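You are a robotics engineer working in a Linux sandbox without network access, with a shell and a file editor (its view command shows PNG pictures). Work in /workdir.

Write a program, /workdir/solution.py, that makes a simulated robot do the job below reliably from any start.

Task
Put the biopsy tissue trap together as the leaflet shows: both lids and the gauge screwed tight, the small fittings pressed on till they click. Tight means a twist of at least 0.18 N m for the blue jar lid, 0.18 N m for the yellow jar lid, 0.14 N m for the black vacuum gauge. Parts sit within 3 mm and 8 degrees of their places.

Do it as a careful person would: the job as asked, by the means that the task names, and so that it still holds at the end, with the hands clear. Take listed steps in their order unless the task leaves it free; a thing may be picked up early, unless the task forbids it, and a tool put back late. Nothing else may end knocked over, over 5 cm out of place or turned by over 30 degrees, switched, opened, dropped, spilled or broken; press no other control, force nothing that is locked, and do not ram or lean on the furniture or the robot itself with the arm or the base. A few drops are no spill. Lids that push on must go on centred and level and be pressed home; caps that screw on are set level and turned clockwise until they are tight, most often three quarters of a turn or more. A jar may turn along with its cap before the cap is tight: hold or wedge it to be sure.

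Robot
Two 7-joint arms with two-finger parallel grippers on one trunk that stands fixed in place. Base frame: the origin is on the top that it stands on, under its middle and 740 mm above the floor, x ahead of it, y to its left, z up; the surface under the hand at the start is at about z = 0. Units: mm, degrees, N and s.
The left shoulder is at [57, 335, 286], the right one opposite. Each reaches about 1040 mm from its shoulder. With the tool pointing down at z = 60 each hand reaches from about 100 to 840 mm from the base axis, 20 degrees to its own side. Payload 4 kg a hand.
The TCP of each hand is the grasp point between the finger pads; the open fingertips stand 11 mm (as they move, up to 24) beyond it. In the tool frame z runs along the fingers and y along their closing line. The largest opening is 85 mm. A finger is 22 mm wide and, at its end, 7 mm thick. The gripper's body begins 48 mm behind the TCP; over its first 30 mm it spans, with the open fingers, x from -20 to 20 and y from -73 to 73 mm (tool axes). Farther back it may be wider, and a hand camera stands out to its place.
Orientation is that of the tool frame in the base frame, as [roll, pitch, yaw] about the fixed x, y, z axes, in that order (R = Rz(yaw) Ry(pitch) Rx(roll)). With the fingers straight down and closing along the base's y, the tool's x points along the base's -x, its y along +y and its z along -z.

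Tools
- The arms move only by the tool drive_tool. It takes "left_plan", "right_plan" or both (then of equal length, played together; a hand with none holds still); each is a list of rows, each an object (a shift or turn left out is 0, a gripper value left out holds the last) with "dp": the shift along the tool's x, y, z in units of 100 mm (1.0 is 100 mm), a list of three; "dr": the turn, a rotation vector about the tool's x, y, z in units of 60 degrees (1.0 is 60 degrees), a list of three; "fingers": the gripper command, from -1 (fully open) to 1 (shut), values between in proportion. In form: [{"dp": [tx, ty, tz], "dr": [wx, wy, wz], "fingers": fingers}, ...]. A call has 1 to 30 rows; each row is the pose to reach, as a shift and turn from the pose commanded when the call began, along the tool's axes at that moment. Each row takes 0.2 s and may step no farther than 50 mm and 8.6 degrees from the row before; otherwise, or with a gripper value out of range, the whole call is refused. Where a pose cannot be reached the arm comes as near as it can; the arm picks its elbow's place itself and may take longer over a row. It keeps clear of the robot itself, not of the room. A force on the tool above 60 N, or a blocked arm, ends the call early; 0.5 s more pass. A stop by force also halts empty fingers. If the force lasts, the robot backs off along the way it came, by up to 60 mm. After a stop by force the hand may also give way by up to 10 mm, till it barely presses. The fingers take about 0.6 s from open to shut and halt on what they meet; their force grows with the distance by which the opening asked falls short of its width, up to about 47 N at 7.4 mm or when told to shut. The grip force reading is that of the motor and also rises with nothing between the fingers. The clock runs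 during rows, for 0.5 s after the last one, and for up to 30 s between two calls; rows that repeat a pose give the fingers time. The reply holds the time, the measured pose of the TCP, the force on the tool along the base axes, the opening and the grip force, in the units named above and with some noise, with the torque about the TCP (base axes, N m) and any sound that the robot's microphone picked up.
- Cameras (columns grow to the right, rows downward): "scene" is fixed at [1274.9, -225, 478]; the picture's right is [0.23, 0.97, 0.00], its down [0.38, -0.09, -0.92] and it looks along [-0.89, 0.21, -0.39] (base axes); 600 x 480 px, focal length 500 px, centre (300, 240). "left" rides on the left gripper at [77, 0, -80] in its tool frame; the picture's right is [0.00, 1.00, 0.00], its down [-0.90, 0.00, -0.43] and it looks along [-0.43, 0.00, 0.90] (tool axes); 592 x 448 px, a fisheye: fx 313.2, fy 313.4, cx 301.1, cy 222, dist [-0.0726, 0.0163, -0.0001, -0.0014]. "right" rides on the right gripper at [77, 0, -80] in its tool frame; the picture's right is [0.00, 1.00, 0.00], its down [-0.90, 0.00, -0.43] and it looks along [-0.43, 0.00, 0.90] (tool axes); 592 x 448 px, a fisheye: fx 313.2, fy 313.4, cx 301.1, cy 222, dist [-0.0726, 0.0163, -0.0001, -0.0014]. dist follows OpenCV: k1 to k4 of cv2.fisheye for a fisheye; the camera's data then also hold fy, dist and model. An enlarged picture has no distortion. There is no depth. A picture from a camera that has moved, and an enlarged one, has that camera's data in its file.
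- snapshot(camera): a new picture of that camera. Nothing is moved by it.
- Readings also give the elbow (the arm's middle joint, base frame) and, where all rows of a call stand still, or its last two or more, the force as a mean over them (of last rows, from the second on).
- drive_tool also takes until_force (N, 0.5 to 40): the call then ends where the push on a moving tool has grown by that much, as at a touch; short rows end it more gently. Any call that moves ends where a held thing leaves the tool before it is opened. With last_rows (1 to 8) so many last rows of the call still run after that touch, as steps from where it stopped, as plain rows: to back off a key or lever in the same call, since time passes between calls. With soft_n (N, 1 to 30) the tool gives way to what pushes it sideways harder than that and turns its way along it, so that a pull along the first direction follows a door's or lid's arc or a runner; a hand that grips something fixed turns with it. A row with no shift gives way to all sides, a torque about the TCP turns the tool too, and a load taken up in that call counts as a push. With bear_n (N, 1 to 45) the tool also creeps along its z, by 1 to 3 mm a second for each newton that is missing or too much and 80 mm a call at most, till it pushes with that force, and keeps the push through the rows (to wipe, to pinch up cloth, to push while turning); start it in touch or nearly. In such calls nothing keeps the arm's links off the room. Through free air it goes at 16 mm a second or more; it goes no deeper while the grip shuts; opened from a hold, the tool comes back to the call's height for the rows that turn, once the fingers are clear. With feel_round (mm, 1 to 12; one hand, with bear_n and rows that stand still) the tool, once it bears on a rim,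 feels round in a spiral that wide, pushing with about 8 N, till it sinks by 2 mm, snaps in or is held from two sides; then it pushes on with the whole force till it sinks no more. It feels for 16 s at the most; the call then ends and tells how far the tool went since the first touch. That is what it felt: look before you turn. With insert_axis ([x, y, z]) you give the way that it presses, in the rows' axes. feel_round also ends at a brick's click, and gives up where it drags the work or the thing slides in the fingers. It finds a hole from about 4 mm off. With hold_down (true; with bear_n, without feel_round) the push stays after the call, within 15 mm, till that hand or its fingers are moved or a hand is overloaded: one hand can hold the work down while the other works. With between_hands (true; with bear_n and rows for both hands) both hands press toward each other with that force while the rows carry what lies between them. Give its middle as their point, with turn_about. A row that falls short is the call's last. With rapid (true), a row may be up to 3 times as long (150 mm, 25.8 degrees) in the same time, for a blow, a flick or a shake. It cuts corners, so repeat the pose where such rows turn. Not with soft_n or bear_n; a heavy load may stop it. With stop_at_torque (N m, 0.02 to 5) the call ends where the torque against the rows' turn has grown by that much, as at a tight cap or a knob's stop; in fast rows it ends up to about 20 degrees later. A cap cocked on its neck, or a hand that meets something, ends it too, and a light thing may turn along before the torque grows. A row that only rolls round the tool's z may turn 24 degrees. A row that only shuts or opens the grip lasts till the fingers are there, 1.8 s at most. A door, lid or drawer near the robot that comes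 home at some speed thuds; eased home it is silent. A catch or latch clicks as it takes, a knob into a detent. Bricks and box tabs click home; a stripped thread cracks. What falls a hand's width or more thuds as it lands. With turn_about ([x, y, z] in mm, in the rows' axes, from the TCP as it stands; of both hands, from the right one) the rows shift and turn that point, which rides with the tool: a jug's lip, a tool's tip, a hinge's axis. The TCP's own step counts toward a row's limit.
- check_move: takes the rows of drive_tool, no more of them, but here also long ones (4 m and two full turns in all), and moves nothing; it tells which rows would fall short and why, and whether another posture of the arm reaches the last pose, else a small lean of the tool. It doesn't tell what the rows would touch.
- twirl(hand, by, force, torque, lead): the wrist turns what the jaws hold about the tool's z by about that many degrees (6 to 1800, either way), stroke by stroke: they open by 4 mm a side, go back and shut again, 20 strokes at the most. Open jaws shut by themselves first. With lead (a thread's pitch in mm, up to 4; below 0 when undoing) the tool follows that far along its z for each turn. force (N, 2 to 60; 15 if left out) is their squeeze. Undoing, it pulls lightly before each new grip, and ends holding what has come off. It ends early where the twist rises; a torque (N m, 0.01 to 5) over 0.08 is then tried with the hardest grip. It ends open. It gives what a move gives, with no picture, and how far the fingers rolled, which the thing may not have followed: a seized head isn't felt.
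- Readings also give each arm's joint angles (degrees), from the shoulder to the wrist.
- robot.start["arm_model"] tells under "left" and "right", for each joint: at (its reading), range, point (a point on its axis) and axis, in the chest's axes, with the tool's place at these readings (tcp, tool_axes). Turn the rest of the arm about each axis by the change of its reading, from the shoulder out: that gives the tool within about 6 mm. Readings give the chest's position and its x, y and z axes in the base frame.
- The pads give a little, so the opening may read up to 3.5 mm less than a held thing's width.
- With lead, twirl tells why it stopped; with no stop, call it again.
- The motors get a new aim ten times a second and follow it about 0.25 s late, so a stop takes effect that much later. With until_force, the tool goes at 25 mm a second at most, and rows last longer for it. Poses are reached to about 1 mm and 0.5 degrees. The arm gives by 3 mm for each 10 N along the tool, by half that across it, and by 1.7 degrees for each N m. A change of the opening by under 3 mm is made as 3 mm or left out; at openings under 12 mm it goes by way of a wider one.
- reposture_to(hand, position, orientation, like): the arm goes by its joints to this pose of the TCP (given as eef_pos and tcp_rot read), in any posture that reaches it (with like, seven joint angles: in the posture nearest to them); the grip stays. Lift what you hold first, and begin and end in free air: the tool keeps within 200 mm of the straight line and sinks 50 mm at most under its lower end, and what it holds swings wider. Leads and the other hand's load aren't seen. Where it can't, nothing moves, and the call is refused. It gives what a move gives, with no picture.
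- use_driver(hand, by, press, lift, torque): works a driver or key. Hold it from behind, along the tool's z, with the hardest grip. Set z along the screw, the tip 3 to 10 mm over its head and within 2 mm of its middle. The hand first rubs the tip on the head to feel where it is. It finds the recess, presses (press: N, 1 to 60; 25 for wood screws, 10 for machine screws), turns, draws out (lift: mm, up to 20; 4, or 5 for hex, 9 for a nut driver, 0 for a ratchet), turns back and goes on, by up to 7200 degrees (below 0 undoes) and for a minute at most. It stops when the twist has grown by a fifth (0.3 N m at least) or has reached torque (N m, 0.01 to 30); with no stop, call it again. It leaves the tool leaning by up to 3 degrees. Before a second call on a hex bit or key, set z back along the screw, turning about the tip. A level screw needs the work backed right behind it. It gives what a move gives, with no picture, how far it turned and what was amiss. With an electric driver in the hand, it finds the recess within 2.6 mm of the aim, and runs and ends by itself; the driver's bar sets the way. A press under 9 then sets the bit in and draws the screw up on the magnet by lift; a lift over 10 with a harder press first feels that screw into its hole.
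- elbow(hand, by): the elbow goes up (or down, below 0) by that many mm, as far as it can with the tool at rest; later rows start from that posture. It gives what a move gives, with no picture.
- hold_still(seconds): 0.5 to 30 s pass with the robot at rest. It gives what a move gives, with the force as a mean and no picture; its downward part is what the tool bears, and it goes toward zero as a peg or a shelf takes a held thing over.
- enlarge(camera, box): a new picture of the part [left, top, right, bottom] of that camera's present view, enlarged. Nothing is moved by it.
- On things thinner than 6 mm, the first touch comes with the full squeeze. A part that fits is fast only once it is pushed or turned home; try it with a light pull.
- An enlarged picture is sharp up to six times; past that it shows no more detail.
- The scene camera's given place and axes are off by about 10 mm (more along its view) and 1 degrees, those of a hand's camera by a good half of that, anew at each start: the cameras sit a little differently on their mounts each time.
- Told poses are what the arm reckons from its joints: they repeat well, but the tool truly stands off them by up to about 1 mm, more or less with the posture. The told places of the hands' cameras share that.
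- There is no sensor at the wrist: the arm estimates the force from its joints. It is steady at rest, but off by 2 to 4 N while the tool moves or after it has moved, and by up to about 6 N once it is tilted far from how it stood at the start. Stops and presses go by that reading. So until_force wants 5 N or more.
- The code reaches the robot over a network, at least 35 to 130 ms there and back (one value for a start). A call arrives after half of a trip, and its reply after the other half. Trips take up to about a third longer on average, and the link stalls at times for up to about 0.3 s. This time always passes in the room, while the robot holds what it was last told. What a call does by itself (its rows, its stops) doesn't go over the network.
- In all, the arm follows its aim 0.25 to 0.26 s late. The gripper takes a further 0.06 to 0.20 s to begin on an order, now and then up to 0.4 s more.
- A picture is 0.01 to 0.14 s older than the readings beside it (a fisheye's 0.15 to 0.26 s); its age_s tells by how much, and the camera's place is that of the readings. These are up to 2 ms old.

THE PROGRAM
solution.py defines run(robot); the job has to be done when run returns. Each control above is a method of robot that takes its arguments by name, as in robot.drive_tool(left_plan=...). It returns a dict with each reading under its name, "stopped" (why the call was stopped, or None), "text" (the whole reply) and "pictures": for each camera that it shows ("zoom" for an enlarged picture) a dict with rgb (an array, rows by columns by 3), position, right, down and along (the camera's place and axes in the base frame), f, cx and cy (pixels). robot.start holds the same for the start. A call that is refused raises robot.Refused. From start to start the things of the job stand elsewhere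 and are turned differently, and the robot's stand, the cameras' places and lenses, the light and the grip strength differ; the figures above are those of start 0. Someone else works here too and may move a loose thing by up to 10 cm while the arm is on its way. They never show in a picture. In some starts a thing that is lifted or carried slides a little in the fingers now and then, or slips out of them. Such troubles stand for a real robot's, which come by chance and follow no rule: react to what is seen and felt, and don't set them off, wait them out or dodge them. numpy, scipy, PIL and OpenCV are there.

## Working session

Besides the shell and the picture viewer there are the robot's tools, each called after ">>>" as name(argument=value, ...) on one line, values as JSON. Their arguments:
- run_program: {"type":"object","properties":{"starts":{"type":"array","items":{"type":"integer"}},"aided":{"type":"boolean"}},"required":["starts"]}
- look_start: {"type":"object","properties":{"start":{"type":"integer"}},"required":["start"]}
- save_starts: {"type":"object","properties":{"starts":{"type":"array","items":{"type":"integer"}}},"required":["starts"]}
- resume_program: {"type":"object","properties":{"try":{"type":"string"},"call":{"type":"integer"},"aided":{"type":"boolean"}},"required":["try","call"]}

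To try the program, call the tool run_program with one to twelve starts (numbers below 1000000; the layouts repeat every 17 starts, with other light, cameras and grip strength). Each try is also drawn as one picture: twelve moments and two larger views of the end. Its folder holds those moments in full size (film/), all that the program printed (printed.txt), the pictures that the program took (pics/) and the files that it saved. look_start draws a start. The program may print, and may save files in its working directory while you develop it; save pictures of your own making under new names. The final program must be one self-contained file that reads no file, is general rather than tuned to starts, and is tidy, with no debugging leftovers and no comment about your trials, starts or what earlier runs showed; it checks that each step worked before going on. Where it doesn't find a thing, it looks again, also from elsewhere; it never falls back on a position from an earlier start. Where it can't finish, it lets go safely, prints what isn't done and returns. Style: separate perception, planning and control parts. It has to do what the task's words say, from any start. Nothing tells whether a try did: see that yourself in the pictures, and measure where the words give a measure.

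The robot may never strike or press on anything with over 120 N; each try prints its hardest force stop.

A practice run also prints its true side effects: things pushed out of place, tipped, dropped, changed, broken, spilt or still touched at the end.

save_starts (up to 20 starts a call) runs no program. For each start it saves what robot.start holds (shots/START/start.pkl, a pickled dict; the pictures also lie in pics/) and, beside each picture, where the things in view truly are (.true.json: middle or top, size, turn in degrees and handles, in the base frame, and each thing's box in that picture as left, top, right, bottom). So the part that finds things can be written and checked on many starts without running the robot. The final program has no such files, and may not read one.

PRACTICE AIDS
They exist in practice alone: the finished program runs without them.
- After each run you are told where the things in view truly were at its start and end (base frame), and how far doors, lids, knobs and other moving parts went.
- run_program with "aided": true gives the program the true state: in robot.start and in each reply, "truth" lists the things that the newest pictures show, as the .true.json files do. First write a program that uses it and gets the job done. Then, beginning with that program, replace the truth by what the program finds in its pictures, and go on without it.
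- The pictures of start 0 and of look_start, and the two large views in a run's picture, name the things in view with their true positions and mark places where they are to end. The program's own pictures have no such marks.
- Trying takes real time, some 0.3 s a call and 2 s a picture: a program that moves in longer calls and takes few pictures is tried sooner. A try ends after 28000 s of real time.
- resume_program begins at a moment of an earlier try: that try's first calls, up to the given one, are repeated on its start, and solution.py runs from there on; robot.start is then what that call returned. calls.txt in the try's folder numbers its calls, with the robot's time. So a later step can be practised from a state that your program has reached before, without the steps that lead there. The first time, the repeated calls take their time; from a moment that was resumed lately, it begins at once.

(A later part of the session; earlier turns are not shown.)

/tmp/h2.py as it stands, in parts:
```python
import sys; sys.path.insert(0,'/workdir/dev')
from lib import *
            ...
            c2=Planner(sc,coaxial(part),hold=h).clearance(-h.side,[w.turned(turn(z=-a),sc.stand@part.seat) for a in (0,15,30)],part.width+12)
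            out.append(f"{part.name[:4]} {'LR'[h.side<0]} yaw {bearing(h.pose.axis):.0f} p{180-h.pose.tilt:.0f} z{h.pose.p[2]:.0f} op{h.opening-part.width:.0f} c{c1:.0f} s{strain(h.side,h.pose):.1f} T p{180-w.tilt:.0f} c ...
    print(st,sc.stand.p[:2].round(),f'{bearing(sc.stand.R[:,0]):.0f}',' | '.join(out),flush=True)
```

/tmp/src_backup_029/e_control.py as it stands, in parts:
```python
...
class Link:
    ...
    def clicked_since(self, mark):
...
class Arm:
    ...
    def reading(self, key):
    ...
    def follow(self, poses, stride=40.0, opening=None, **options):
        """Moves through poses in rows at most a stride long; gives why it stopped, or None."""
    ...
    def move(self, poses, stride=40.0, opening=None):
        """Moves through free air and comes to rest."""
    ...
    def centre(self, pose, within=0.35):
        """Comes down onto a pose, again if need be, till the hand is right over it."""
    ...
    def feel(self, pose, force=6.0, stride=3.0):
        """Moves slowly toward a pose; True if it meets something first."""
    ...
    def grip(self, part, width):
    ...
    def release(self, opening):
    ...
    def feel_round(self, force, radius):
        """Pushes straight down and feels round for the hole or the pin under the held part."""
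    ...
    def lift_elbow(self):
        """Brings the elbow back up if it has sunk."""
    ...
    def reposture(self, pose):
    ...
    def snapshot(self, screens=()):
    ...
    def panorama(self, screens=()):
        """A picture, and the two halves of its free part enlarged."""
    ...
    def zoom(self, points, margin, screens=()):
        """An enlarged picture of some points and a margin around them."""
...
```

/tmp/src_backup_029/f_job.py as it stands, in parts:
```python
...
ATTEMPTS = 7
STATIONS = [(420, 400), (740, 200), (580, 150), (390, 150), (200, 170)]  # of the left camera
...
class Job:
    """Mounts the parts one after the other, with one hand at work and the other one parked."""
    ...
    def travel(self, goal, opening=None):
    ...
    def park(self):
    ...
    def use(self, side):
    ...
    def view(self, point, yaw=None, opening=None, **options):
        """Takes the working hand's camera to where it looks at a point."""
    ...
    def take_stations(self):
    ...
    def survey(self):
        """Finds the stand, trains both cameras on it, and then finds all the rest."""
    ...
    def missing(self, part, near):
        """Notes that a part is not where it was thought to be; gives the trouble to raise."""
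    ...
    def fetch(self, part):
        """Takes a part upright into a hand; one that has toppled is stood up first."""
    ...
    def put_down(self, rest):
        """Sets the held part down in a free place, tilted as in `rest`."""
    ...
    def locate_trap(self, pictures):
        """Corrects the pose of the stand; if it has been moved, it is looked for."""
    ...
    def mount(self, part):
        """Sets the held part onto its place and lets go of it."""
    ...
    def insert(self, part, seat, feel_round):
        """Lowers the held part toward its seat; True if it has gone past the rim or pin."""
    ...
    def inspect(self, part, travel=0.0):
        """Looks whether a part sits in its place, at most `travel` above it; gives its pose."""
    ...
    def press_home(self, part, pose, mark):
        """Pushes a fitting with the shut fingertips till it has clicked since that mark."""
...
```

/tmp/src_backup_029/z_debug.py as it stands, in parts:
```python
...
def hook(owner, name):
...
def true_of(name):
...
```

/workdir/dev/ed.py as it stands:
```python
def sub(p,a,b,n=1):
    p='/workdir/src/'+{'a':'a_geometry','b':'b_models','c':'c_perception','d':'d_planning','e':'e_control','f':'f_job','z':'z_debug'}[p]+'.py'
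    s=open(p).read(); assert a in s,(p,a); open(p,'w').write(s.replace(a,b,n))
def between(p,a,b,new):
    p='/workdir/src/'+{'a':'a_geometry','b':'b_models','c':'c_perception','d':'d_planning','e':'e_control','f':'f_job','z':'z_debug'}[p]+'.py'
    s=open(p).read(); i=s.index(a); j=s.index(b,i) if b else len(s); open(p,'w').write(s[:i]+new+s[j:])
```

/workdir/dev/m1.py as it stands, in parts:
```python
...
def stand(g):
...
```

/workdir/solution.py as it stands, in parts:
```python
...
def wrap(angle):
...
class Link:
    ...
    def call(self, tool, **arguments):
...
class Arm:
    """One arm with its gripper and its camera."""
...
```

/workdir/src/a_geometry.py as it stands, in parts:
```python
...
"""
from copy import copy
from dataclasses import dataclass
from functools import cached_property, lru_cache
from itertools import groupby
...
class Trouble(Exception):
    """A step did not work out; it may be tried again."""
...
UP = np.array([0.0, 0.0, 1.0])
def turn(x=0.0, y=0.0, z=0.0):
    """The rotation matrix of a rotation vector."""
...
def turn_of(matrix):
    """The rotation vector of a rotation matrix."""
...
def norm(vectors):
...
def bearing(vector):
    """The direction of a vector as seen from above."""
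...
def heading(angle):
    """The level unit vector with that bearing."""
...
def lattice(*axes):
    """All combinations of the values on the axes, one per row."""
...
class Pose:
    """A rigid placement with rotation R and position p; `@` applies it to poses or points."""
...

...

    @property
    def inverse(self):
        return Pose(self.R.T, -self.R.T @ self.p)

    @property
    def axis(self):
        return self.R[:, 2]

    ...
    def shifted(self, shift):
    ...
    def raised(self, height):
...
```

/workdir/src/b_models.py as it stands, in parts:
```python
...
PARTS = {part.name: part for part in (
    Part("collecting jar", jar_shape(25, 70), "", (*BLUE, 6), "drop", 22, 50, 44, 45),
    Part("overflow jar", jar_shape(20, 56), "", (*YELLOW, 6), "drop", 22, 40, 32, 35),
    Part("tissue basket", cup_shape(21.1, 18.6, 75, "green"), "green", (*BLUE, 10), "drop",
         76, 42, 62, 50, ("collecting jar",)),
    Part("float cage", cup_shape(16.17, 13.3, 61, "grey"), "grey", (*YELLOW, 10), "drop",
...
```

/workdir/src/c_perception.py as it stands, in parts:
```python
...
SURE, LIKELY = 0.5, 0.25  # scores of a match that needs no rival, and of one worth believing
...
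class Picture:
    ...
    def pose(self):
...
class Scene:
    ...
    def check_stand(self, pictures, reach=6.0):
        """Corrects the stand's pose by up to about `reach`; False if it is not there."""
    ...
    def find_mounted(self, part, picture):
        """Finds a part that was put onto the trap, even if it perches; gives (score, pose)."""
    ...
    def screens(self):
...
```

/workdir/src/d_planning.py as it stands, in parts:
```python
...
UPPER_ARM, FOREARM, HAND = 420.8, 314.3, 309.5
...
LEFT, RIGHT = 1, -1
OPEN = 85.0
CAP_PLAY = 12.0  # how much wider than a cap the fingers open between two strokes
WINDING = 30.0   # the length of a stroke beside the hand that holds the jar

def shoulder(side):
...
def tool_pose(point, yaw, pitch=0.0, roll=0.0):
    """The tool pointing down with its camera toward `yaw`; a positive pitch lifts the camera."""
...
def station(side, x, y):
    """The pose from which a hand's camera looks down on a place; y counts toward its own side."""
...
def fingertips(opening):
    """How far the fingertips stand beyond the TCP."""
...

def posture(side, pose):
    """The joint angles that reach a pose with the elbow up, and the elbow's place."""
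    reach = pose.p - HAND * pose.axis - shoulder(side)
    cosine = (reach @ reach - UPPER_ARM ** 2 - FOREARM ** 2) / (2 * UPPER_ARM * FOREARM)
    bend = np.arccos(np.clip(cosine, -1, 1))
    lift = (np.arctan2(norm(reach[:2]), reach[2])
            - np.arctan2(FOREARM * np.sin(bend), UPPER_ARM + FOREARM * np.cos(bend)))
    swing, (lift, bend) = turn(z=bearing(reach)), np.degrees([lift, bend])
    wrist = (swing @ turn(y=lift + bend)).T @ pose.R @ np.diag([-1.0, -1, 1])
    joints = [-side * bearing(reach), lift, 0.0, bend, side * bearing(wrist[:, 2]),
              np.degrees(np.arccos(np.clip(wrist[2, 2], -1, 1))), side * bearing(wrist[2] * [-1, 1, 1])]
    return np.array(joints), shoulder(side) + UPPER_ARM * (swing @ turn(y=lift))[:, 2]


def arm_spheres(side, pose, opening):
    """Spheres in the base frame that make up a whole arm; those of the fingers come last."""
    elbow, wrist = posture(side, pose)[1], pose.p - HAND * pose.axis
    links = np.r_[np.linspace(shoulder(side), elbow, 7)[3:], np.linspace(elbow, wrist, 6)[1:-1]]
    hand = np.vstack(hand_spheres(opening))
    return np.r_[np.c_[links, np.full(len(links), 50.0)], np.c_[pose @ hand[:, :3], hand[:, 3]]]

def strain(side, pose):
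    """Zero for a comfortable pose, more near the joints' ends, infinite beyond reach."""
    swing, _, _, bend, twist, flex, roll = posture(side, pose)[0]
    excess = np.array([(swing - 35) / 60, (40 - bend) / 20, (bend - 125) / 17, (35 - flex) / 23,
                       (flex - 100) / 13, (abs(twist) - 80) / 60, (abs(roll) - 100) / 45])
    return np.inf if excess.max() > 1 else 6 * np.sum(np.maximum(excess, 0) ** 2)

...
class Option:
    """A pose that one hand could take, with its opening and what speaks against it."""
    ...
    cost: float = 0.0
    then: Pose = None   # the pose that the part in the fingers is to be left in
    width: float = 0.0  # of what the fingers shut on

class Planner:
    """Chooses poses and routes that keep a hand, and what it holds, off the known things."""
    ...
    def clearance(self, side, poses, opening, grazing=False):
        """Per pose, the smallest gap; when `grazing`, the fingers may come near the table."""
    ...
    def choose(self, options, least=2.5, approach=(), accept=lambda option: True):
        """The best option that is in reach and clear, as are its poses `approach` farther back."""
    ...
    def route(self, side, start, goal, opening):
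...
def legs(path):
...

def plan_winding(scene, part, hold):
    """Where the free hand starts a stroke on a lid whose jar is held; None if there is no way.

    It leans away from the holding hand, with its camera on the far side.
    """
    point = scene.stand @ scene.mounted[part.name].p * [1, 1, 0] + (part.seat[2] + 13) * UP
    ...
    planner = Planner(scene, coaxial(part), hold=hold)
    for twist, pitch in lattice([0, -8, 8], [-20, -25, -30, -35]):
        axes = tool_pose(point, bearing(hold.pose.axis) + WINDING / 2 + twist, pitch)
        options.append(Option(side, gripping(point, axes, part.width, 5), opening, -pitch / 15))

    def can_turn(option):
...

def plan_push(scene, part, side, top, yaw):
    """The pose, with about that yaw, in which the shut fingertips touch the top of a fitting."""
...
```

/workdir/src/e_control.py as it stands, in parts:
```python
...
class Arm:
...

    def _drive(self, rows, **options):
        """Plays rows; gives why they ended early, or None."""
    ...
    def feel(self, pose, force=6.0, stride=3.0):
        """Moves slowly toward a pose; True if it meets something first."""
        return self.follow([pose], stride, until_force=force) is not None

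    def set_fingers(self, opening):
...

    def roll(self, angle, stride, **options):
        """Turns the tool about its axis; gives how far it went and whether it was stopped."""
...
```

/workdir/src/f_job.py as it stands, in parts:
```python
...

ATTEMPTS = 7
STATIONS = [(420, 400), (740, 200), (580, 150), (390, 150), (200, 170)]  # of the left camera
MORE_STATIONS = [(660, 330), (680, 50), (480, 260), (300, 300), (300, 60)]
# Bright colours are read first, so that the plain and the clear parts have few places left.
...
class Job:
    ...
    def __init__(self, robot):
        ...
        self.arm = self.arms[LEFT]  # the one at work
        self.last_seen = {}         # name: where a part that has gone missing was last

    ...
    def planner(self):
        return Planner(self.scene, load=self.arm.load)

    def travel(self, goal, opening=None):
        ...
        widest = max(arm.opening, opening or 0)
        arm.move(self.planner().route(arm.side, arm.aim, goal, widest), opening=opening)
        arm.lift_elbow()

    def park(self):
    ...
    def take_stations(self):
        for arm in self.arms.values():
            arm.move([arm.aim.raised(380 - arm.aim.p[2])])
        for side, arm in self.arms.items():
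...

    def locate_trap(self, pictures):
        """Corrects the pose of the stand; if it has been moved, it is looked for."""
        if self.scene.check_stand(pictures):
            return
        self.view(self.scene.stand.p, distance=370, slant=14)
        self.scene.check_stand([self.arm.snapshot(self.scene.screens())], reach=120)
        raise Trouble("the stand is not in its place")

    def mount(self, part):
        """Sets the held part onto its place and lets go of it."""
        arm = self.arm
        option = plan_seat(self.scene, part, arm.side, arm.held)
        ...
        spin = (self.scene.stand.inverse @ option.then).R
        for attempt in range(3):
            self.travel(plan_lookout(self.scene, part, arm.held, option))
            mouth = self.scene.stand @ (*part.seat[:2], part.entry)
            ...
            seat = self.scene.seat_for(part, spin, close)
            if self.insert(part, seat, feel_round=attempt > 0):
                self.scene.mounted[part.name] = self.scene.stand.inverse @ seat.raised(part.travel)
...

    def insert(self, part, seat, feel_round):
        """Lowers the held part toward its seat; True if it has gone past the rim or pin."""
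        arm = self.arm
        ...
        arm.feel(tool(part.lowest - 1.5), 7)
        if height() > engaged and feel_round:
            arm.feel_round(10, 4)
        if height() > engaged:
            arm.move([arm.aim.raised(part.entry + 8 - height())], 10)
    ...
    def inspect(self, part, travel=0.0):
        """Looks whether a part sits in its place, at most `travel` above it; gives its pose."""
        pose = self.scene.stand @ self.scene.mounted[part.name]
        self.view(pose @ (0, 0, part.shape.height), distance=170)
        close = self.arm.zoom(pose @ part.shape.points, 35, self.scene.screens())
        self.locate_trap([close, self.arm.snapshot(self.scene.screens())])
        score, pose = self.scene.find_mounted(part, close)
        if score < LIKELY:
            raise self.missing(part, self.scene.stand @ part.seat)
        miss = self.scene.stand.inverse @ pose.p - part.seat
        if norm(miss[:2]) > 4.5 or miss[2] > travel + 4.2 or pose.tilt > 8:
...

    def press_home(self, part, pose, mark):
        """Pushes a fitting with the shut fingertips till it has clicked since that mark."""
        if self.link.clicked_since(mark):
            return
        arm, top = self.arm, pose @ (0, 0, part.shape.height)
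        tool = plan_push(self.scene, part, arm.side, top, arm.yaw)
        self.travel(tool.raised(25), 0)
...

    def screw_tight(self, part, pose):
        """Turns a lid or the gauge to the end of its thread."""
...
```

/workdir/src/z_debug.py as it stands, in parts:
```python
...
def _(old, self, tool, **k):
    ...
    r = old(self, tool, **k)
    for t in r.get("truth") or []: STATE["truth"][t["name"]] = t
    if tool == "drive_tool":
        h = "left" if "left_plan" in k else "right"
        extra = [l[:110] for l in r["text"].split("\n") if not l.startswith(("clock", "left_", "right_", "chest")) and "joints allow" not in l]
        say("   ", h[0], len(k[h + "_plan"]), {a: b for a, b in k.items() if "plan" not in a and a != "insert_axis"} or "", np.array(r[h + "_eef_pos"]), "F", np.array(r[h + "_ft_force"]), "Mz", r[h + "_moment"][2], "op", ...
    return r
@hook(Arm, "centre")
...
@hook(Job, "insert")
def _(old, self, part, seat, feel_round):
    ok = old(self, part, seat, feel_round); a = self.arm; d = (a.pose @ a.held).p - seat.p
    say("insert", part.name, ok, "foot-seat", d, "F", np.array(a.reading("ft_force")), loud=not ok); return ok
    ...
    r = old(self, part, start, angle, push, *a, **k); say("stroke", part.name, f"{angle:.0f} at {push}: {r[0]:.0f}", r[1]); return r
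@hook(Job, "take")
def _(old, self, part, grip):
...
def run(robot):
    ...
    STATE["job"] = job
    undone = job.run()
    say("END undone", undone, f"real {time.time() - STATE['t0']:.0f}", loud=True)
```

```bash
cd /workdir && cat > /tmp/e2.py <<'EOF'
import sys; sys.path.insert(0,'/workdir/dev')
from ed import *
between('d',"def posture(","def arm_spheres",'''def posture(side, pose):
    """The joint angles that reach a pose with the elbow up, and the elbow's place.

    The wrist is bent down for a hand that comes from above, and up for one that comes sideways.
    """
    reach = pose.p - HAND * pose.axis - shoulder(side)
    cosine = (reach @ reach - UPPER_ARM ** 2 - FOREARM ** 2) / (2 * UPPER_ARM * FOREARM)
    bend = np.arccos(np.clip(cosine, -1, 1))
    lift = (np.arctan2(norm(reach[:2]), reach[2])
            - np.arctan2(FOREARM * np.sin(bend), UPPER_ARM + FOREARM * np.cos(bend)))
    swing, (lift, bend) = turn(z=bearing(reach)), np.degrees([lift, bend])
    wrist = (swing @ turn(y=lift + bend)).T @ pose.R @ np.diag([-1.0, -1, 1])
    way = -1 if pose.tilt < 180 - SIDEWAYS else 1
    joints = [-side * bearing(reach), lift, 0.0, bend, side * bearing(way * wrist[:, 2]),
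              way * np.degrees(np.arccos(np.clip(wrist[2, 2], -1, 1))),
              side * bearing(way * wrist[2] * [-1, 1, 1])]
    return np.array(joints), shoulder(side) + UPPER_ARM * (swing @ turn(y=lift))[:, 2]


''')
sub('d',"OPEN = 85.0\n","OPEN = 85.0\nSIDEWAYS = 62.0  # the lean from which on a hand counts as coming from the side\n")
sub('d','''    swing, _, _, bend, twist, flex, roll = posture(side, pose)[0]
    excess = np.array([(swing - 35) / 60, (40 - bend) / 20, (bend - 125) / 17, (35 - flex) / 23,
                       (flex - 100) / 13, (abs(twist) - 80) / 60, (abs(roll) - 100) / 45])
''','''    joints = posture(side, pose)[0]
    swing, (bend, twist, flex, roll) = joints[0], np.abs(joints[3:])
    excess = np.array([(swing - 35) / 60, (40 - bend) / 20, (bend - 125) / 17, (twist - 80) / 60,
                       (35 - flex) / 23, (flex - 100) / 13, (roll - 100) / 45])
''')
sub('d','''    for twist, pitch in lattice([0, -8, 8], [-20, -25, -30, -35]):
        axes = tool_pose(point, bearing(hold.pose.axis) + WINDING / 2 + twist, pitch)
        options.append(Option(side, gripping(point, axes, part.width, 5), opening, -pitch / 15))
''','''    for twist, pitch in lattice([0, -8, 8], [-20, -25, -32, 30, 35]):
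        yaw = bearing(hold.pose.axis) + 180 * (pitch > 0) + WINDING / 2 + twist
        tool = gripping(point, tool_pose(point, yaw, pitch), part.width, 5)
        options.append(Option(side, tool, opening, abs(pitch) / 15))
''')
sub('d',"""    It leans away from the holding hand, with its camera on the far side.
""","""    It leans away from the holding hand, with its fingers right over those of that hand.
""")
EOF
python3 /tmp/e2.py; sed -i "s/T p{180-w.tilt:.0f}/T p{180-w.tilt:.0f}{'fn'[int(w.R[2,0]>0)]}/; s/s{strain(h.side,h.pose):.1f}/s{strain(h.side,h.pose):.1f}\/{max(strain(h.side,h.pose.raised(k)) for k in (100,200,340)):.1f}/" /tmp/h2.py; (python3 /tmp/h2.py 0 > /tmp/h2a.txt & python3 /tmp/h2.py 1 > /tmp/h2b.txt; wait); cat /tmp/h2a.txt /tmp/h2b.txt
```

```text
0 [411.  15.] 124 blue R yaw 105 p65 z42 op20 c12 s1.3/2.5 T p25f c14 s4.7 roll [ -54.   15. -100.] 0s | yell L yaw -100 p65 z43 op20 c11 s0.5/2.1 T p25f c5 s0.2 roll [-49.  31. -69.] 0s
2 [436.  35.] -55 blue L yaw -110 p65 z42 op20 c11 s2.7/3.2 T p25f c14 s0.0 roll [-40.  34. -91.] 1s | yell R yaw 85 p65 z43 op20 c11 s0.0/1.1 T p25f c5 s0.0 roll [-43.  34. -79.] 0s
21 [468.  57.] 14 blue R yaw 100 p65 z49 op20 c11 s0.1/1.5 T p20f c8 s1.8 roll [-42.  22. -93.] 0s | yell L yaw -75 p65 z43 op20 c11 s0.0/1.3 T p25f c5 s0.0 roll [-31.  53. -80.] 0s
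23 [476.  70.] 136 blue R yaw 85 p65 z42 op20 c12 s0.0/1.1 T p20f c13 s0.0 roll [-31.  36. -93.] 0s | yell L yaw -90 p65 z43 op20 c11 s0.5/2.0 T p25f c5 s0.0 roll [-42.  34. -84.] 0s
25 [441.  47.] -104 blue L yaw -75 p65 z42 op20 c12 s0.0/1.1 T p20f c13 s0.0 roll [-25.  51. -86.] 0s | yell R yaw 85 p65 z43 op20 c11 s0.0/1.2 T p25f c5 s0.2 roll [-46.  31. -79.] 0s
27 [437.  33.] 70 blue R yaw 105 p65 z42 op20 c12 s0.8/2.1 T p20f c13 s4.4 roll [ -36.   17. -116.] 0s | yell L yaw -95 p65 z43 op20 c11 s1.0/2.3 T p25f c9 s0.0 roll [-41.  36. -83.] 0s
29 [450.  49.] 84 blue R yaw 95 p65 z42 op20 c12 s0.1/1.5 T p20f c13 s1.3 roll [ -37.   24. -102.] 0s | yell L yaw -95 p65 z43 op20 c10 s1.1/2.4 T p32f c9 s0.0 roll [-56.  36. -67.] 0s
31 [426.  25.] 136 blue R yaw 100 p65 z49 op20 c12 s0.9/2.1 T p20f c8 s2.2 roll [ -30.   24. -117.] 0s | yell L yaw -90 p65 z43 op20 c9 s0.3/1.5 T p25f c7 s0.0 roll [-46.  34. -69.] 0s
18 [421.  12.] 126 blue R yaw 100 p65 z49 op20 c13 s0.9/2.2 T p20f c8 s2.8 roll [ -30.   23. -120.] 1s | yell L yaw -95 p65 z43 op20 c11 s0.2/1.8 T p25f c7 s0.2 roll [-50.  30. -70.] 0s
20 [488.  53.] -131 blue L yaw -90 p65 z42 op20 c12 s0.8/1.9 T p20f c13 s0.0 roll [-25.  49. -98.] 1s | yell R yaw 85 p65 z43 op20 c11 s0.0/1.2 T p25f c5 s0.0 roll [-43.  34. -81.] 0s
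22 [490.  30.] 43 blue R yaw 85 p65 z42 op20 c12 s0.0/0.9 T p20f c13 s0.1 roll [-35.  32. -91.] 0s | yell L yaw -70 p65 z43 op20 c11 s0.0/0.9 T p25f c7 s0.0 roll [-29.  62. -70.] 0s
24 [441.  40.] -33 blue L yaw -90 p65 z42 op20 c11 s0.5/2.1 T p20f c13 s0.0 roll [ -29.   37. -100.] 0s | yell R yaw 100 p65 z43 op20 c9 s0.7/1.8 T p25f c5 s1.0 roll [-50.  26. -84.] 0s
26 [436.  17.] 72 blue R yaw 110 p65 z42 op20 c12 s1.5/2.5 T p20f c13 s7.2 roll [ -29.   15. -131.] 0s | yell L yaw -90 p65 z43 op20 c11 s0.4/1.9 T p25f c5 s0.0 roll [-43.  33. -82.] 0s
28 [355. -42.] 63 blue R yaw 115 p65 z55 op20 c13 s2.2/3.3 T p32f c5 s10.6 roll [130.  17.  28.] 1s | yell L yaw -100 p65 z43 op20 c11 s0.3/1.9 T p32f c6 s0.0 roll [-67.  34. -44.] 0s
30 [430.  60.] 60 blue R yaw 95 p65 z42 op20 c12 s0.0/1.2 T p20f c13 s2.2 roll [-44.  21. -94.] 0s | yell L yaw -80 p65 z43 op20 c11 s0.2/1.7 T p25f c5 s0.0 roll [-37.  41. -82.] 0s
```

```bash
cd /workdir && cat > /tmp/e3.py <<'EOF'
import sys; sys.path.insert(0,'/workdir/dev')
from ed import *
sub('a',"from copy import copy\n","from contextlib import contextmanager\nfrom copy import copy\n")
sub('d',"OPEN = 85.0\n","OPEN = 85.0\nHIGH = 380.0     # a height at which the hands are well above everything on the table\n")
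between('d',"def plan_winding(","def plan_push(",'''def windings(part, hold):
    """Ways for the free hand to start a stroke on a lid: over the other's fingers, leaning away."""
    axis = hold.then.p * [1, 1, 0]
    for twist, pitch in lattice([0, -8, 8], [-20, -25, -32, 30, 35]):
        axes = tool_pose(axis, bearing(hold.pose.axis) + 180 * (pitch > 0) + WINDING / 2 + twist, pitch)
        tool = gripping(axis + (part.seat[2] + 13) * UP, axes, part.width, 5)
        yield Option(-hold.side, tool, part.width + CAP_PLAY, abs(pitch) / 15 + abs(twist) / 2)


def plan_winding(scene, part, hold):
    """Where the free hand starts a stroke on a lid whose jar is held; None if there is no way."""
    planner = Planner(scene, coaxial(part), hold=hold)

    def can_turn(option):
        poses = [option.pose.turned(turn(z=-WINDING * share), hold.then.p) for share in (0.5, 1)]
        return (strain(option.side, poses[-1]) < np.inf
                and planner.clearance(option.side, poses, option.opening).min() >= 5)

    best = planner.choose(windings(part, hold), 5, approach=(20, 45), accept=can_turn)
    return best and best.pose


def way_down(hold):
    """The poses through which a hand comes down to the side of a jar."""
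    hover = backed(hold.pose, 70)
    return [hover.raised(rise) for rise in np.linspace(HIGH - hover.p[2], 0, 8)]


def plan_hold(scene, part):
    """How a hand can hold the jar under a lid from the side; None if there is no way."""
    lid, width = scene.stand @ scene.mounted[part.name], PARTS[part.carriers[0]].width
    planner, options = Planner(scene), []
    for side, yaw, pitch, height in lattice([LEFT, RIGHT], np.arange(0, 360, 5), [70, 65],
                                            np.arange(35, part.seat[2] - 18, 6.5)):
        point = np.r_[lid.p[:2], height]
        hold = Option(int(side), gripping(point, tool_pose(point, yaw, pitch), width, 4), 0, 0, lid, width)
        if strain(side, hold.pose) < np.inf:
            turner = min(way.cost + strain(way.side, way.pose) for way in windings(part, hold))
            options += [replace(hold, opening=opening, cost=cost + height / 10 + turner)
                        for opening, cost in openings(part.width)[:2]]

    def workable(hold):
        return (planner.clearance(hold.side, way_down(hold), hold.opening).min() > 12
                and all(strain(hold.side, pose) < np.inf for pose in way_down(hold))
                and plan_winding(scene, part, hold))

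    return planner.choose(options, 4, approach=(20, 45), accept=workable)


''')
sub('a',"from dataclasses import dataclass\n","from dataclasses import dataclass, replace\n")
sub('d',"    then: Pose = None   # the pose that the part in the fingers is to be left in\n","    then: Pose = None   # the pose that the part at hand is to be left in\n")

sub('e','''    def roll(self, angle''','''    def wiggle(self, force, radius):
        """Pushes along the tool while it goes round a small circle, so that a cap drops home."""
        shifts = [self.pose.R.T @ heading(angle) * radius for angle in range(0, 541, 45)]
        self._drive([{"dp": (shift / 100).tolist()} for shift in shifts] + [{}] * 2, bear_n=force)
        self.aim = self.pose

    def roll(self, angle''')
sub('e','''        return self.follow([pose], stride, until_force=force) is not None
''','''        stop = self.follow([pose], stride, until_force=force)
        return stop is not None or norm(self.pose.p - pose.p) > 3
''')
sub('e','''    def _drive(self, rows''','''    @property
    def contorted(self):
        """Whether the wrist has got into a posture from which planned routes would not work."""
        twist, flex = self.reading("joint angles")[4:6]
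        return flex < -20 or abs(twist) > 150

    def _drive(self, rows''')

sub('f','''        self.last_seen = {} ''','''        self.hold = None            # how the other one holds a jar, while it does
        self.last_seen = {} ''')
sub('f',"return Planner(self.scene, load=self.arm.load)","return Planner(self.scene, load=self.arm.load, hold=self.hold)")
sub('f','''        arm.move(self.planner().route(arm.side, arm.aim, goal, widest), opening=opening)
        arm.lift_elbow()
''','''        for leg in legs(self.planner().route(arm.side, arm.aim, goal, widest)):
            arm.move(leg, opening=opening)
            arm.lift_elbow()
''')
sub('f',"arm.aim.raised(380 - arm.aim.p[2])","arm.aim.raised(HIGH - arm.aim.p[2])")
between('f',"    def locate_trap(","    def mount(",'''    def locate_trap(self, pictures):
        """Corrects the pose of the stand; if the pictures don't show it, looks from farther off."""
        if self.scene.check_stand(pictures):
            return
        before = self.scene.stand
        self.view(before.p, distance=370, slant=14)
        found = self.scene.check_stand(self.arm.panorama(self.scene.screens()), reach=120)
        if not found or norm(self.scene.stand.p - before.p) > 4:
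            raise Trouble("the stand is not in its place")

''')
sub('f',"        for attempt in range(3):\n            self.travel(plan_lookout","        for groping in (0, 2.5, 4):\n            self.travel(plan_lookout")
sub('f',"self.insert(part, seat, feel_round=attempt > 0)","self.insert(part, seat, groping)")
sub('f','''    def insert(self, part, seat, feel_round):
        """Lowers the held part toward its seat; True if it has gone past the rim or pin."""''','''    def insert(self, part, seat, groping):
        """Lowers the held part toward its seat; True if it has gone past the rim or pin.

        If it catches, the hand feels for the way in, at most `groping` to each side.
        """''')
sub('f','''        if height() > engaged and feel_round:
            arm.feel_round(10, 4)
''','''        if part.joint == "screw" and part.carriers:
            arm.wiggle(7, 2)
        if height() > engaged and groping:
            arm.feel_round(10, groping)
''')
sub('f','''        pose = self.scene.stand @ self.scene.mounted[part.name]
        self.view(pose @ (0, 0, part.shape.height), distance=170)
        close = self.arm.zoom(pose @ part.shape.points, 35, self.scene.screens())
        self.locate_trap([close, self.arm.snapshot(self.scene.screens())])
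        score, pose = self.scene.find_mounted(part, close)
        if score < LIKELY:
            raise self.missing(part, self.scene.stand @ part.seat)
''','''        for twist, distance in ((0, 170), (70, 210), (-140, 210)):
            pose = self.scene.stand @ self.scene.mounted[part.name]
            self.view(pose @ (0, 0, part.shape.height), self.arm.yaw + twist, distance=distance)
            close = self.arm.zoom(pose @ part.shape.points, 35, self.scene.screens())
            self.locate_trap([close, self.arm.snapshot(self.scene.screens())])
            score, pose = self.scene.find_mounted(part, close)
            if score > LIKELY:
                break
        else:
            raise self.missing(part, self.scene.stand @ part.seat)
''')
between('f',"    def screw_tight(",None,'''    def screw_down(self, part, pose, bearing_down=False):
        """Turns a cap from above: a lid by its thread's length, the gauge till it is tight.

        With `bearing_down`, a lid gets a few more strokes under a push that wedges its jar.
        """
        arm, opening, whole = self.arm, part.width + CAP_PLAY, 360 * part.turns
        sunk = ((self.scene.stand @ part.seat) - pose.p) * UP
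        point = pose @ (0, 0, part.tips + fingertips(part.width)) + sunk
        (first, reach), turned, stalls = plan_stroke(self.scene, part, arm.side), 0.0, 0
        if reach < 25:
            raise Trouble(f"there is no room to turn the {part.name}")

        def start():
            return tool_pose(point, first).raised(-sunk[2] * max(1 - turned / whole, 0))

        self.travel(start().raised(part.shape.height + 8), opening)
        arm.move([start()], 12)
        if bearing_down:
            for _ in range(5):
                self.stroke(part, start(), min(reach, 45), 42, 8)
        elif part.carriers:
            while turned < whole - 5:
                turned += self.stroke(part, start(), min(reach, whole - turned), 17, 15)[0]
        while stalls < 2 and not part.carriers:
            if turned > 1.6 * whole:
                raise Trouble(f"the {part.name} does not get tight")
            free = whole - 50 - turned
            angle, stride = (free, 9) if free > 20 and not stalls else (80, 3)
            went, stopped = self.stroke(part, start(), min(reach, angle), 10, stride,
                                        stop_at_torque=TIGHT)
            turned, stalls = turned + went, (stalls + 1) * (stopped and went < 12)
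        arm.move([arm.aim.raised(part.shape.height + 10)], 15)
        self.scene.mounted[part.name] = self.scene.mounted[part.name].shifted(sunk)

    @contextmanager
    def jar_held(self, jar, hold):
        """Has one hand hold a jar from the side while the other one is at work."""
        self.use(hold.side)
        self.park()
        holder, way = self.arm, way_down(hold)
        holder.reposture(way[0])
        try:
            for leg in (way[1:4], way[4:] + [backed(hold.pose, 45)]):
                holder.move(leg, opening=hold.opening)
                holder.lift_elbow()
            if holder.feel(hold.pose, 10, 5.0):
                raise Trouble(f"the fingers met something on their way to the {jar.name}")
            holder.centre(hold.pose, 0.8)
            holder.grip(jar, hold.width)
            self.arm, self.hold = self.arms[-hold.side], hold
            yield
        finally:
            self.arm, self.hold = holder, None
            holder.release(hold.opening)
            holder.follow([pose for pose in way[::-1] if pose.p[2] > holder.pose.p[2]], 25)
            holder.reposture(station(holder.side, *STATIONS[0]))

    def wind_tight(self, part):
        """Turns a lid in short strokes beside the hand that holds its jar, till it stalls."""
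        arm, start = self.arm, plan_winding(self.scene, part, self.hold)
        stroke = [start.turned(turn(z=-angle), self.hold.then.p)
                  for angle in np.linspace(0, WINDING, 16)[1:]]
        opening, turned, stalls = part.width + CAP_PLAY, 0.0, 0
        try:
            self.travel(backed(start, 45), opening)
            if arm.feel(start, 10, 5.0):
                raise Trouble(f"the fingers met something on their way to the {part.name}")
            while stalls < 2:
                if turned > 360 * part.turns + 60:
                    raise Trouble(f"the {part.name} does not get tight")
                arm.move([start])
                arm.grip(part, part.width)
                stopped = arm.follow(stroke, stop_at_torque=TIGHT) is not None
                went = norm(turn_of(arm.pose.R @ start.R.T))
                arm.release(opening)
                turned, stalls = turned + went, (stalls + 1) * (stopped and went < 12)
        finally:
            arm.release(opening)
            arm.follow([backed(arm.aim, 45)], 15)
            self.park()

    def screw_tight(self, part, pose):
        """Turns a lid or the gauge to the end of its thread."""
        self.screw_down(part, pose)
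        pose = self.inspect(part, 2 * bool(part.carriers))
        if part.carriers:
            hold = plan_hold(self.scene, part)
            if hold is None:
                self.screw_down(part, pose, bearing_down=True)
            else:
                with self.jar_held(PARTS[part.carriers[0]], hold):
                    self.wind_tight(part)
            self.inspect(part)

    # ---------------------------------------------------------------- the whole job

    def attempt(self, part):
        """Mounts a part unless it is mounted, looks at it and fastens it."""
        if part.name not in self.scene.mounted:
            if self.arm.part is None:
                self.fetch(part)
            self.mark = len(self.link.sounds)
            self.mount(part)
        if part.joint == "screw":
            self.use(max((self.arm.side, -self.arm.side),
                         key=lambda side: min(plan_stroke(self.scene, part, side)[1], 80)))
        pose = self.inspect(part, part.travel)
        if part.joint == "press":
            self.press_home(part, pose, self.mark)
        if part.joint == "screw":
            self.screw_tight(part, pose)

    def complete(self, part):
        """Sees to a part, trying again after trouble; True if that has worked."""
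        for _ in range(ATTEMPTS):
            try:
                self.attempt(part)
                return True
            except Trouble as trouble:
                print(f"Trouble: {trouble}.")
                self.recover(trouble)
        return False

    def recover(self, trouble):
        """Brings the working hand back into free air after trouble."""
        arm = self.arm
        if isinstance(trouble, Slipped):
            self.missing(arm.part, (arm.pose @ arm.held).p)
            arm.part = arm.held = None
        if arm.part is None and arm.reading("finger_force") > 10 and arm.opening > 3:
            arm.release(min(arm.opening + 12, OPEN))
        arm.aim = arm.pose
        try:
            if arm.pose.p[2] < 200:
                arm.follow([backed(arm.aim, 40), backed(arm.aim, 40).raised(160 - arm.aim.p[2])], 20)
            if arm.contorted and arm.part is None:
                arm.follow([arm.aim.raised(HIGH - arm.aim.p[2])])
                arm.reposture(station(arm.side, *STATIONS[0]))
        except Slipped as slip:
            self.recover(slip)

    def withdraw(self):
        """Lets go of what is still held and takes the working hand away from the trap."""
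        for _ in range(3):
            try:
                if self.arm.part:
                    self.put_down(Pose(p=self.arm.pose.p))
                return self.park()
            except Trouble as trouble:
                self.recover(trouble)

    def run(self):
        """Does the job; gives the names of the parts that are left undone."""
        undone = list(PARTS)
        try:
            self.take_stations()
            self.survey()
            while undone and self.complete(PARTS[undone[0]]):
                del undone[0]
            # Nothing fastens the pipe, so it is looked at once more.
            if not undone and not self.complete(PARTS["link pipe"]):
                undone.append("link pipe")
            self.withdraw()
        except Trouble as trouble:
            print(f"Giving up: {trouble}.")
        return undone


def run(robot):
    undone = Job(robot).run()
    print(f"Not done: {', '.join(undone)}." if undone else "The trap is put together.")
''')
sub('f',"ATTEMPTS = 7\n","ATTEMPTS = 7\nTIGHT = 0.4  # N m: the twist at which a cap counts as stalled, well above what the task asks\n")
sub('f','''        self.hold = None ''','''        self.mark = 0               # how many sounds were heard before the latest part went on
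        self.hold = None ''')
sub('f','''    def press_home(self, part, pose, mark):
        """Pushes a fitting with the shut fingertips till it has clicked since that mark."""
        if self.link.clicked_since(mark):
            return
        arm, top = self.arm, pose @ (0, 0, part.shape.height)
''','''    def press_home(self, part, pose):
        """Pushes a fitting with the shut fingertips till it has clicked."""
        arm, top, mark = self.arm, pose @ (0, 0, part.shape.height), self.mark
        if self.link.clicked_since(mark):
            return
''')
sub('f',"self.press_home(part, pose, self.mark)","self.press_home(part, pose)")
EOF
python3 /tmp/e3.py;  (python3 /tmp/h2.py 0 > /tmp/h2a.txt & python3 /tmp/h2.py 1 > /tmp/h2b.txt; wait); cat /tmp/h2a.txt /tmp/h2b.txt
```

```text
0 [411.  15.] 124 blue R yaw 105 p65 z42 op20 c12 s1.3/2.5 T p25f c14 s4.7 roll [ -54.   15. -100.] 2s | yell L yaw -100 p65 z43 op20 c11 s0.5/2.1 T p25f c5 s0.2 roll [-49.  31. -69.] 0s
2 [436.  35.] -55 blue L yaw -105 p65 z49 op20 c13 s2.2/2.9 T p25f c13 s0.1 roll [-40.  32. -93.] 1s | yell R yaw 80 p65 z43 op20 c11 s0.0/0.8 T p25f c7 s0.1 roll [-45.  32. -80.] 0s
21 [468.  57.] 14 blue L yaw -85 p65 z49 op20 c11 s0.1/1.7 T p20f c12 s0.0 roll [-28.  43. -87.] 1s | yell L yaw -75 p65 z43 op20 c11 s0.0/1.3 T p32f c6 s0.0 roll [-37.  61. -67.] 0s
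23 [476.  70.] 136 blue R yaw 75 p65 z42 op20 c12 s0.0/0.6 T p20f c16 s0.0 roll [-31.  38. -91.] 1s | yell L yaw -90 p65 z43 op20 c11 s0.5/2.0 T p25f c7 s0.0 roll [-39.  39. -79.] 0s
25 [441.  47.] -104 blue L yaw -75 p65 z42 op20 c12 s0.0/1.1 T p20f c16 s0.0 roll [-24.  56. -80.] 1s | yell R yaw 75 p65 z43 op20 c11 s0.0/0.6 T p32f c9 s0.0 roll [-61.  34. -59.] 0s
27 [437.  33.] 70 blue R yaw -20 p65 z42 op20 c12 s5.0/6.1 T p20f c16 s0.0 roll [-11.  71. -27.] 1s | yell L yaw -95 p65 z43 op20 c11 s1.0/2.3 T p25f c9 s0.0 roll [-41.  36. -83.] 0s
29 [450.  49.] 84 blue R yaw 95 p65 z42 op20 c12 s0.1/1.5 T p20f c16 s2.9 roll [ -36.   20. -112.] 1s | yell L yaw -95 p65 z43 op20 c10 s1.1/2.4 T p32f c9 s0.0 roll [-56.  36. -67.] 0s
31 [426.  25.] 136 blue R yaw 100 p65 z49 op20 c12 s0.9/2.1 T p25f c13 s4.4 roll [ -51.   15. -104.] 2s | yell L yaw -90 p65 z43 op20 c9 s0.3/1.5 T p25f c7 s0.0 roll [-46.  34. -69.] 0s
18 [421.  12.] 126 blue R yaw 95 p65 z55 op20 c10 s0.5/2.0 T p32f c10 s3.6 roll [-93.  18. -55.] 2s | yell L yaw -95 p65 z43 op20 c11 s0.2/1.8 T p25f c7 s0.2 roll [-50.  30. -70.] 0s
20 [488.  53.] -131 blue L yaw -90 p65 z42 op20 c12 s0.8/1.9 T p20f c16 s0.0 roll [-24.  54. -91.] 1s | yell R yaw 85 p65 z43 op20 c11 s0.0/1.2 T p20f c8 s0.2 roll [ -32.   30. -102.] 0s
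22 [490.  30.] 43 blue R yaw 85 p65 z42 op20 c12 s0.0/0.9 T p20f c16 s0.7 roll [-35.  27. -98.] 1s | yell L yaw -70 p65 z43 op20 c11 s0.0/0.9 T p25f c7 s0.0 roll [-29.  62. -70.] 0s
24 [441.  40.] -33 blue L yaw -90 p65 z42 op20 c11 s0.5/2.1 T p20f c16 s0.0 roll [-29.  41. -93.] 1s | yell R yaw 100 p65 z43 op20 c9 s0.7/1.8 T p20f c8 s1.9 roll [ -33.   23. -112.] 1s
26 [436.  17.] 72 blue R yaw -20 p65 z42 op20 c12 s4.9/6.1 T p20f c16 s0.0 roll [-11.  72. -28.] 1s | yell L yaw -90 p65 z43 op20 c11 s0.4/1.9 T p25f c9 s0.0 roll [-40.  38. -77.] 0s
28 [355. -42.] 63 blue R yaw 130 p65 z55 op20 c11 s4.0/5.1 T p32f c5 s11.3 roll [133.  16.  26.] 1s | yell L yaw -95 p65 z43 op20 c11 s0.3/1.6 T p20f c8 s0.6 roll [-41.  28. -80.] 0s
30 [430.  60.] 60 blue R yaw 90 p65 z42 op20 c12 s0.0/1.0 T p20f c16 s2.7 roll [-44.  20. -97.] 1s | yell L yaw -80 p65 z43 op20 c11 s0.2/1.7 T p20f c8 s0.0 roll [-27.  47. -86.] 0s
```

```bash
cd /workdir && cat > /tmp/e4.py <<'EOF'
import sys; sys.path.insert(0,'/workdir/dev')
from ed import *
sub('z','''    for t in r.get("truth") or []: STATE["truth"][t["name"]] = t
''','''    for t in r.get("truth") or []:
        o = STATE["truth"].get(t["name"])
        if o and any(w in t["name"] for w in ("leaflet", "stand", "tray")) and "centre" in t and norm(np.subtract(o["centre"], t["centre"])) > 0.8: say("MOVED", t["name"], np.subtract(t["centre"], o["centre"]))
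        STATE["truth"][t["name"]] = t
    if tool in ("elbow", "reposture_to"): say("   ", tool, k["hand"], np.array(r[k["hand"] + "_joint angles"]), r[k["hand"] + "_elbow"], r["stopped"] or "")
''')
sub('z','''"op", r[h + "_opening"], *extra)''','''"op", r[h + "_opening"], "J", np.round(r[h + "_joint angles"][2:]).astype(int), "E", int(r[h + "_elbow"][2]), *extra)''')
sub('z',"def _(old, self, part, seat, feel_round):\n    ok = old(self, part, seat, feel_round);","def _(old, self, part, seat, groping):\n    ok = old(self, part, seat, groping);")
sub('z','''@hook(Job, "take")''','''def rel(job, part, tag):
    if not STATE["truth"] or not part.carriers: return
    job.link.call("snapshot", camera="scene"); l, j = true_of(part.name), true_of(part.carriers[0])
    r = l["yaw"] - j["yaw"]; first = STATE.setdefault("rel" + part.name, r)
    say("REL", part.name, tag, f"rel {wrap(r):.0f} left {wrap(r - first + 540):.0f} jar {j['yaw']:.0f} lid z {l['foot_top_z']} tilt {l['tilt']}", loud=tag == "end")
@hook(Job, "screw_down")
def _(old, self, part, *a, **k):
    rel(self, part, "start"); old(self, part, *a, **k); rel(self, part, "down")
@hook(Job, "wind_tight")
def _(old, self, part):
    h = self.hold; say("hold", h.side, f"yaw {bearing(h.pose.axis):.0f}", h.pose.p); old(self, part); rel(self, part, "end")
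@hook(Job, "take")''')
sub('z','''    undone = job.run()
''','''    if "experiment" in globals(): return experiment(job)
    undone = job.run()
''')
EOF
python3 /tmp/e4.py
cat > src/z_exp.py <<'EOF'
RESUME = "/workdir/runs/029_start2/state_07.pkl"
def experiment(job):
    part = PARTS["yellow lid"]; job.arm = job.arms[LEFT]
    for a in job.arms.values(): a.aim = a.pose
    job.arm.move([job.arm.aim.raised(40)], 15)
    rel(job, part, "start")
    pose = job.inspect(part, 2); hold = plan_hold(job.scene, part)
    old = Arm.release
    def release(self, opening):
        if job.hold:
            say("M", self.reading("moment"), job.arms[-self.side].reading("moment"), "F", self.reading("ft_force"), job.arms[-self.side].reading("ft_force"))
            rel(job, part, "stroke"); job.link.call("enlarge", camera="scene", box=[230, 150, 430, 330])
        old(self, opening)
    Arm.release = release
    with job.jar_held(PARTS[part.carriers[0]], hold): job.wind_tight(part)
    job.inspect(part); print(job.link.sounds)
EOF
cat > build.sh <<'EOF'
#!/bin/sh
# build.sh [debug [exp]]
cd /workdir; cat src/[a-y]_*.py > solution.py
for t in "$@"; do cat src/z_$t.py >> solution.py; done
python3 -m py_compile solution.py && wc -l solution.py
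EOF
./build.sh debug exp
```

```text
2369 solution.py
```

>>> resume_program(try="029_start2", call=299, aided=true)

```text
start 2: the program ran to its end; ended at 632 s after 56 calls; force stops 0; side effects: none; picture: runs/032_start2/film.png
truly, at the start (base frame, mm): trap stand middle [436.0, 35.0, 16.0], turned -55.0 degrees; collecting jar middle [168.0, -154.0, 39.0], turned 45.0 degrees; overflow jar middle [239.0, -83.0, 32.0], turned 45.0 degrees; green tissue basket middle [231.0, -216.0, 42.0], turned 45.0 degrees; white float cage middle [341.0, -53.0, 31.0], turned 147.0 degrees; orange float middle [505.0, 194.0, 18.0], turned 45.0 degrees; grey link pipe middle [793.0, 120.0, 20.0], turned -113.0 degrees; blue jar lid middle [296.0, -281.0, 20.0], turned 45.0 degrees; yellow jar lid middle [575.0, -73.0, 16.0], turned 123.0 degrees; purple check valve middle [617.0, 266.0, 13.0], turned -93.0 degrees; white air filter middle [560.0, 340.0, 19.0], turned 168.0 degrees; silver hose barb middle [615.0, 106.0, 20.0], turned 45.0 degrees; black vacuum gauge middle [566.0, 156.0, 17.0], turned 45.0 degrees; red regulator knob middle [519.0, 291.0, 9.0], turned -138.0 degrees; brass silencer middle [589.0, 235.0, 13.0], turned 136.0 degrees; trap leaflet middle [287.0, 241.0, 133.0], turned 45.0 degrees
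truly, at the end (base frame, mm): trap stand middle [436.0, 34.0, 16.0], turned -55.0 degrees; collecting jar middle [436.0, 87.0, 41.0], turned -119.0 degrees; overflow jar middle [485.0, 16.0, 34.0], turned -29.0 degrees; green tissue basket middle [436.0, 87.0, 48.0], turned -120.0 degrees; grey link pipe middle [793.0, 120.0, 20.0], turned -113.0 degrees; blue jar lid middle [436.0, 87.0, 84.0], turned 72.0 degrees; yellow jar lid middle [485.0, 16.0, 70.0], turned -129.0 degrees; purple check valve middle [615.0, 266.0, 13.0], turned 178.0 degrees; white air filter middle [560.0, 340.0, 19.0], turned 168.0 degrees; silver hose barb middle [615.0, 106.0, 20.0], turned 45.0 degrees; black vacuum gauge middle [566.0, 156.0, 17.0], turned 45.0 degrees; red regulator knob middle [519.0, 291.0, 9.0], turned -138.0 degrees; brass silencer middle [587.0, 234.0, 13.0], turned -159.0 degrees; trap leaflet middle [287.0, 241.0, 133.0], turned 45.0 degrees; trap fittings tray middle [622.0, 170.0, 6.0], turned 45.0 degrees; trap jar tray middle [269.0, -184.0, 6.0], turned 45.0 degrees
[374 612] REL yellow lid end rel -100 left 166 jar -29 lid z [54.0, 85.0] tilt 0
[]
```

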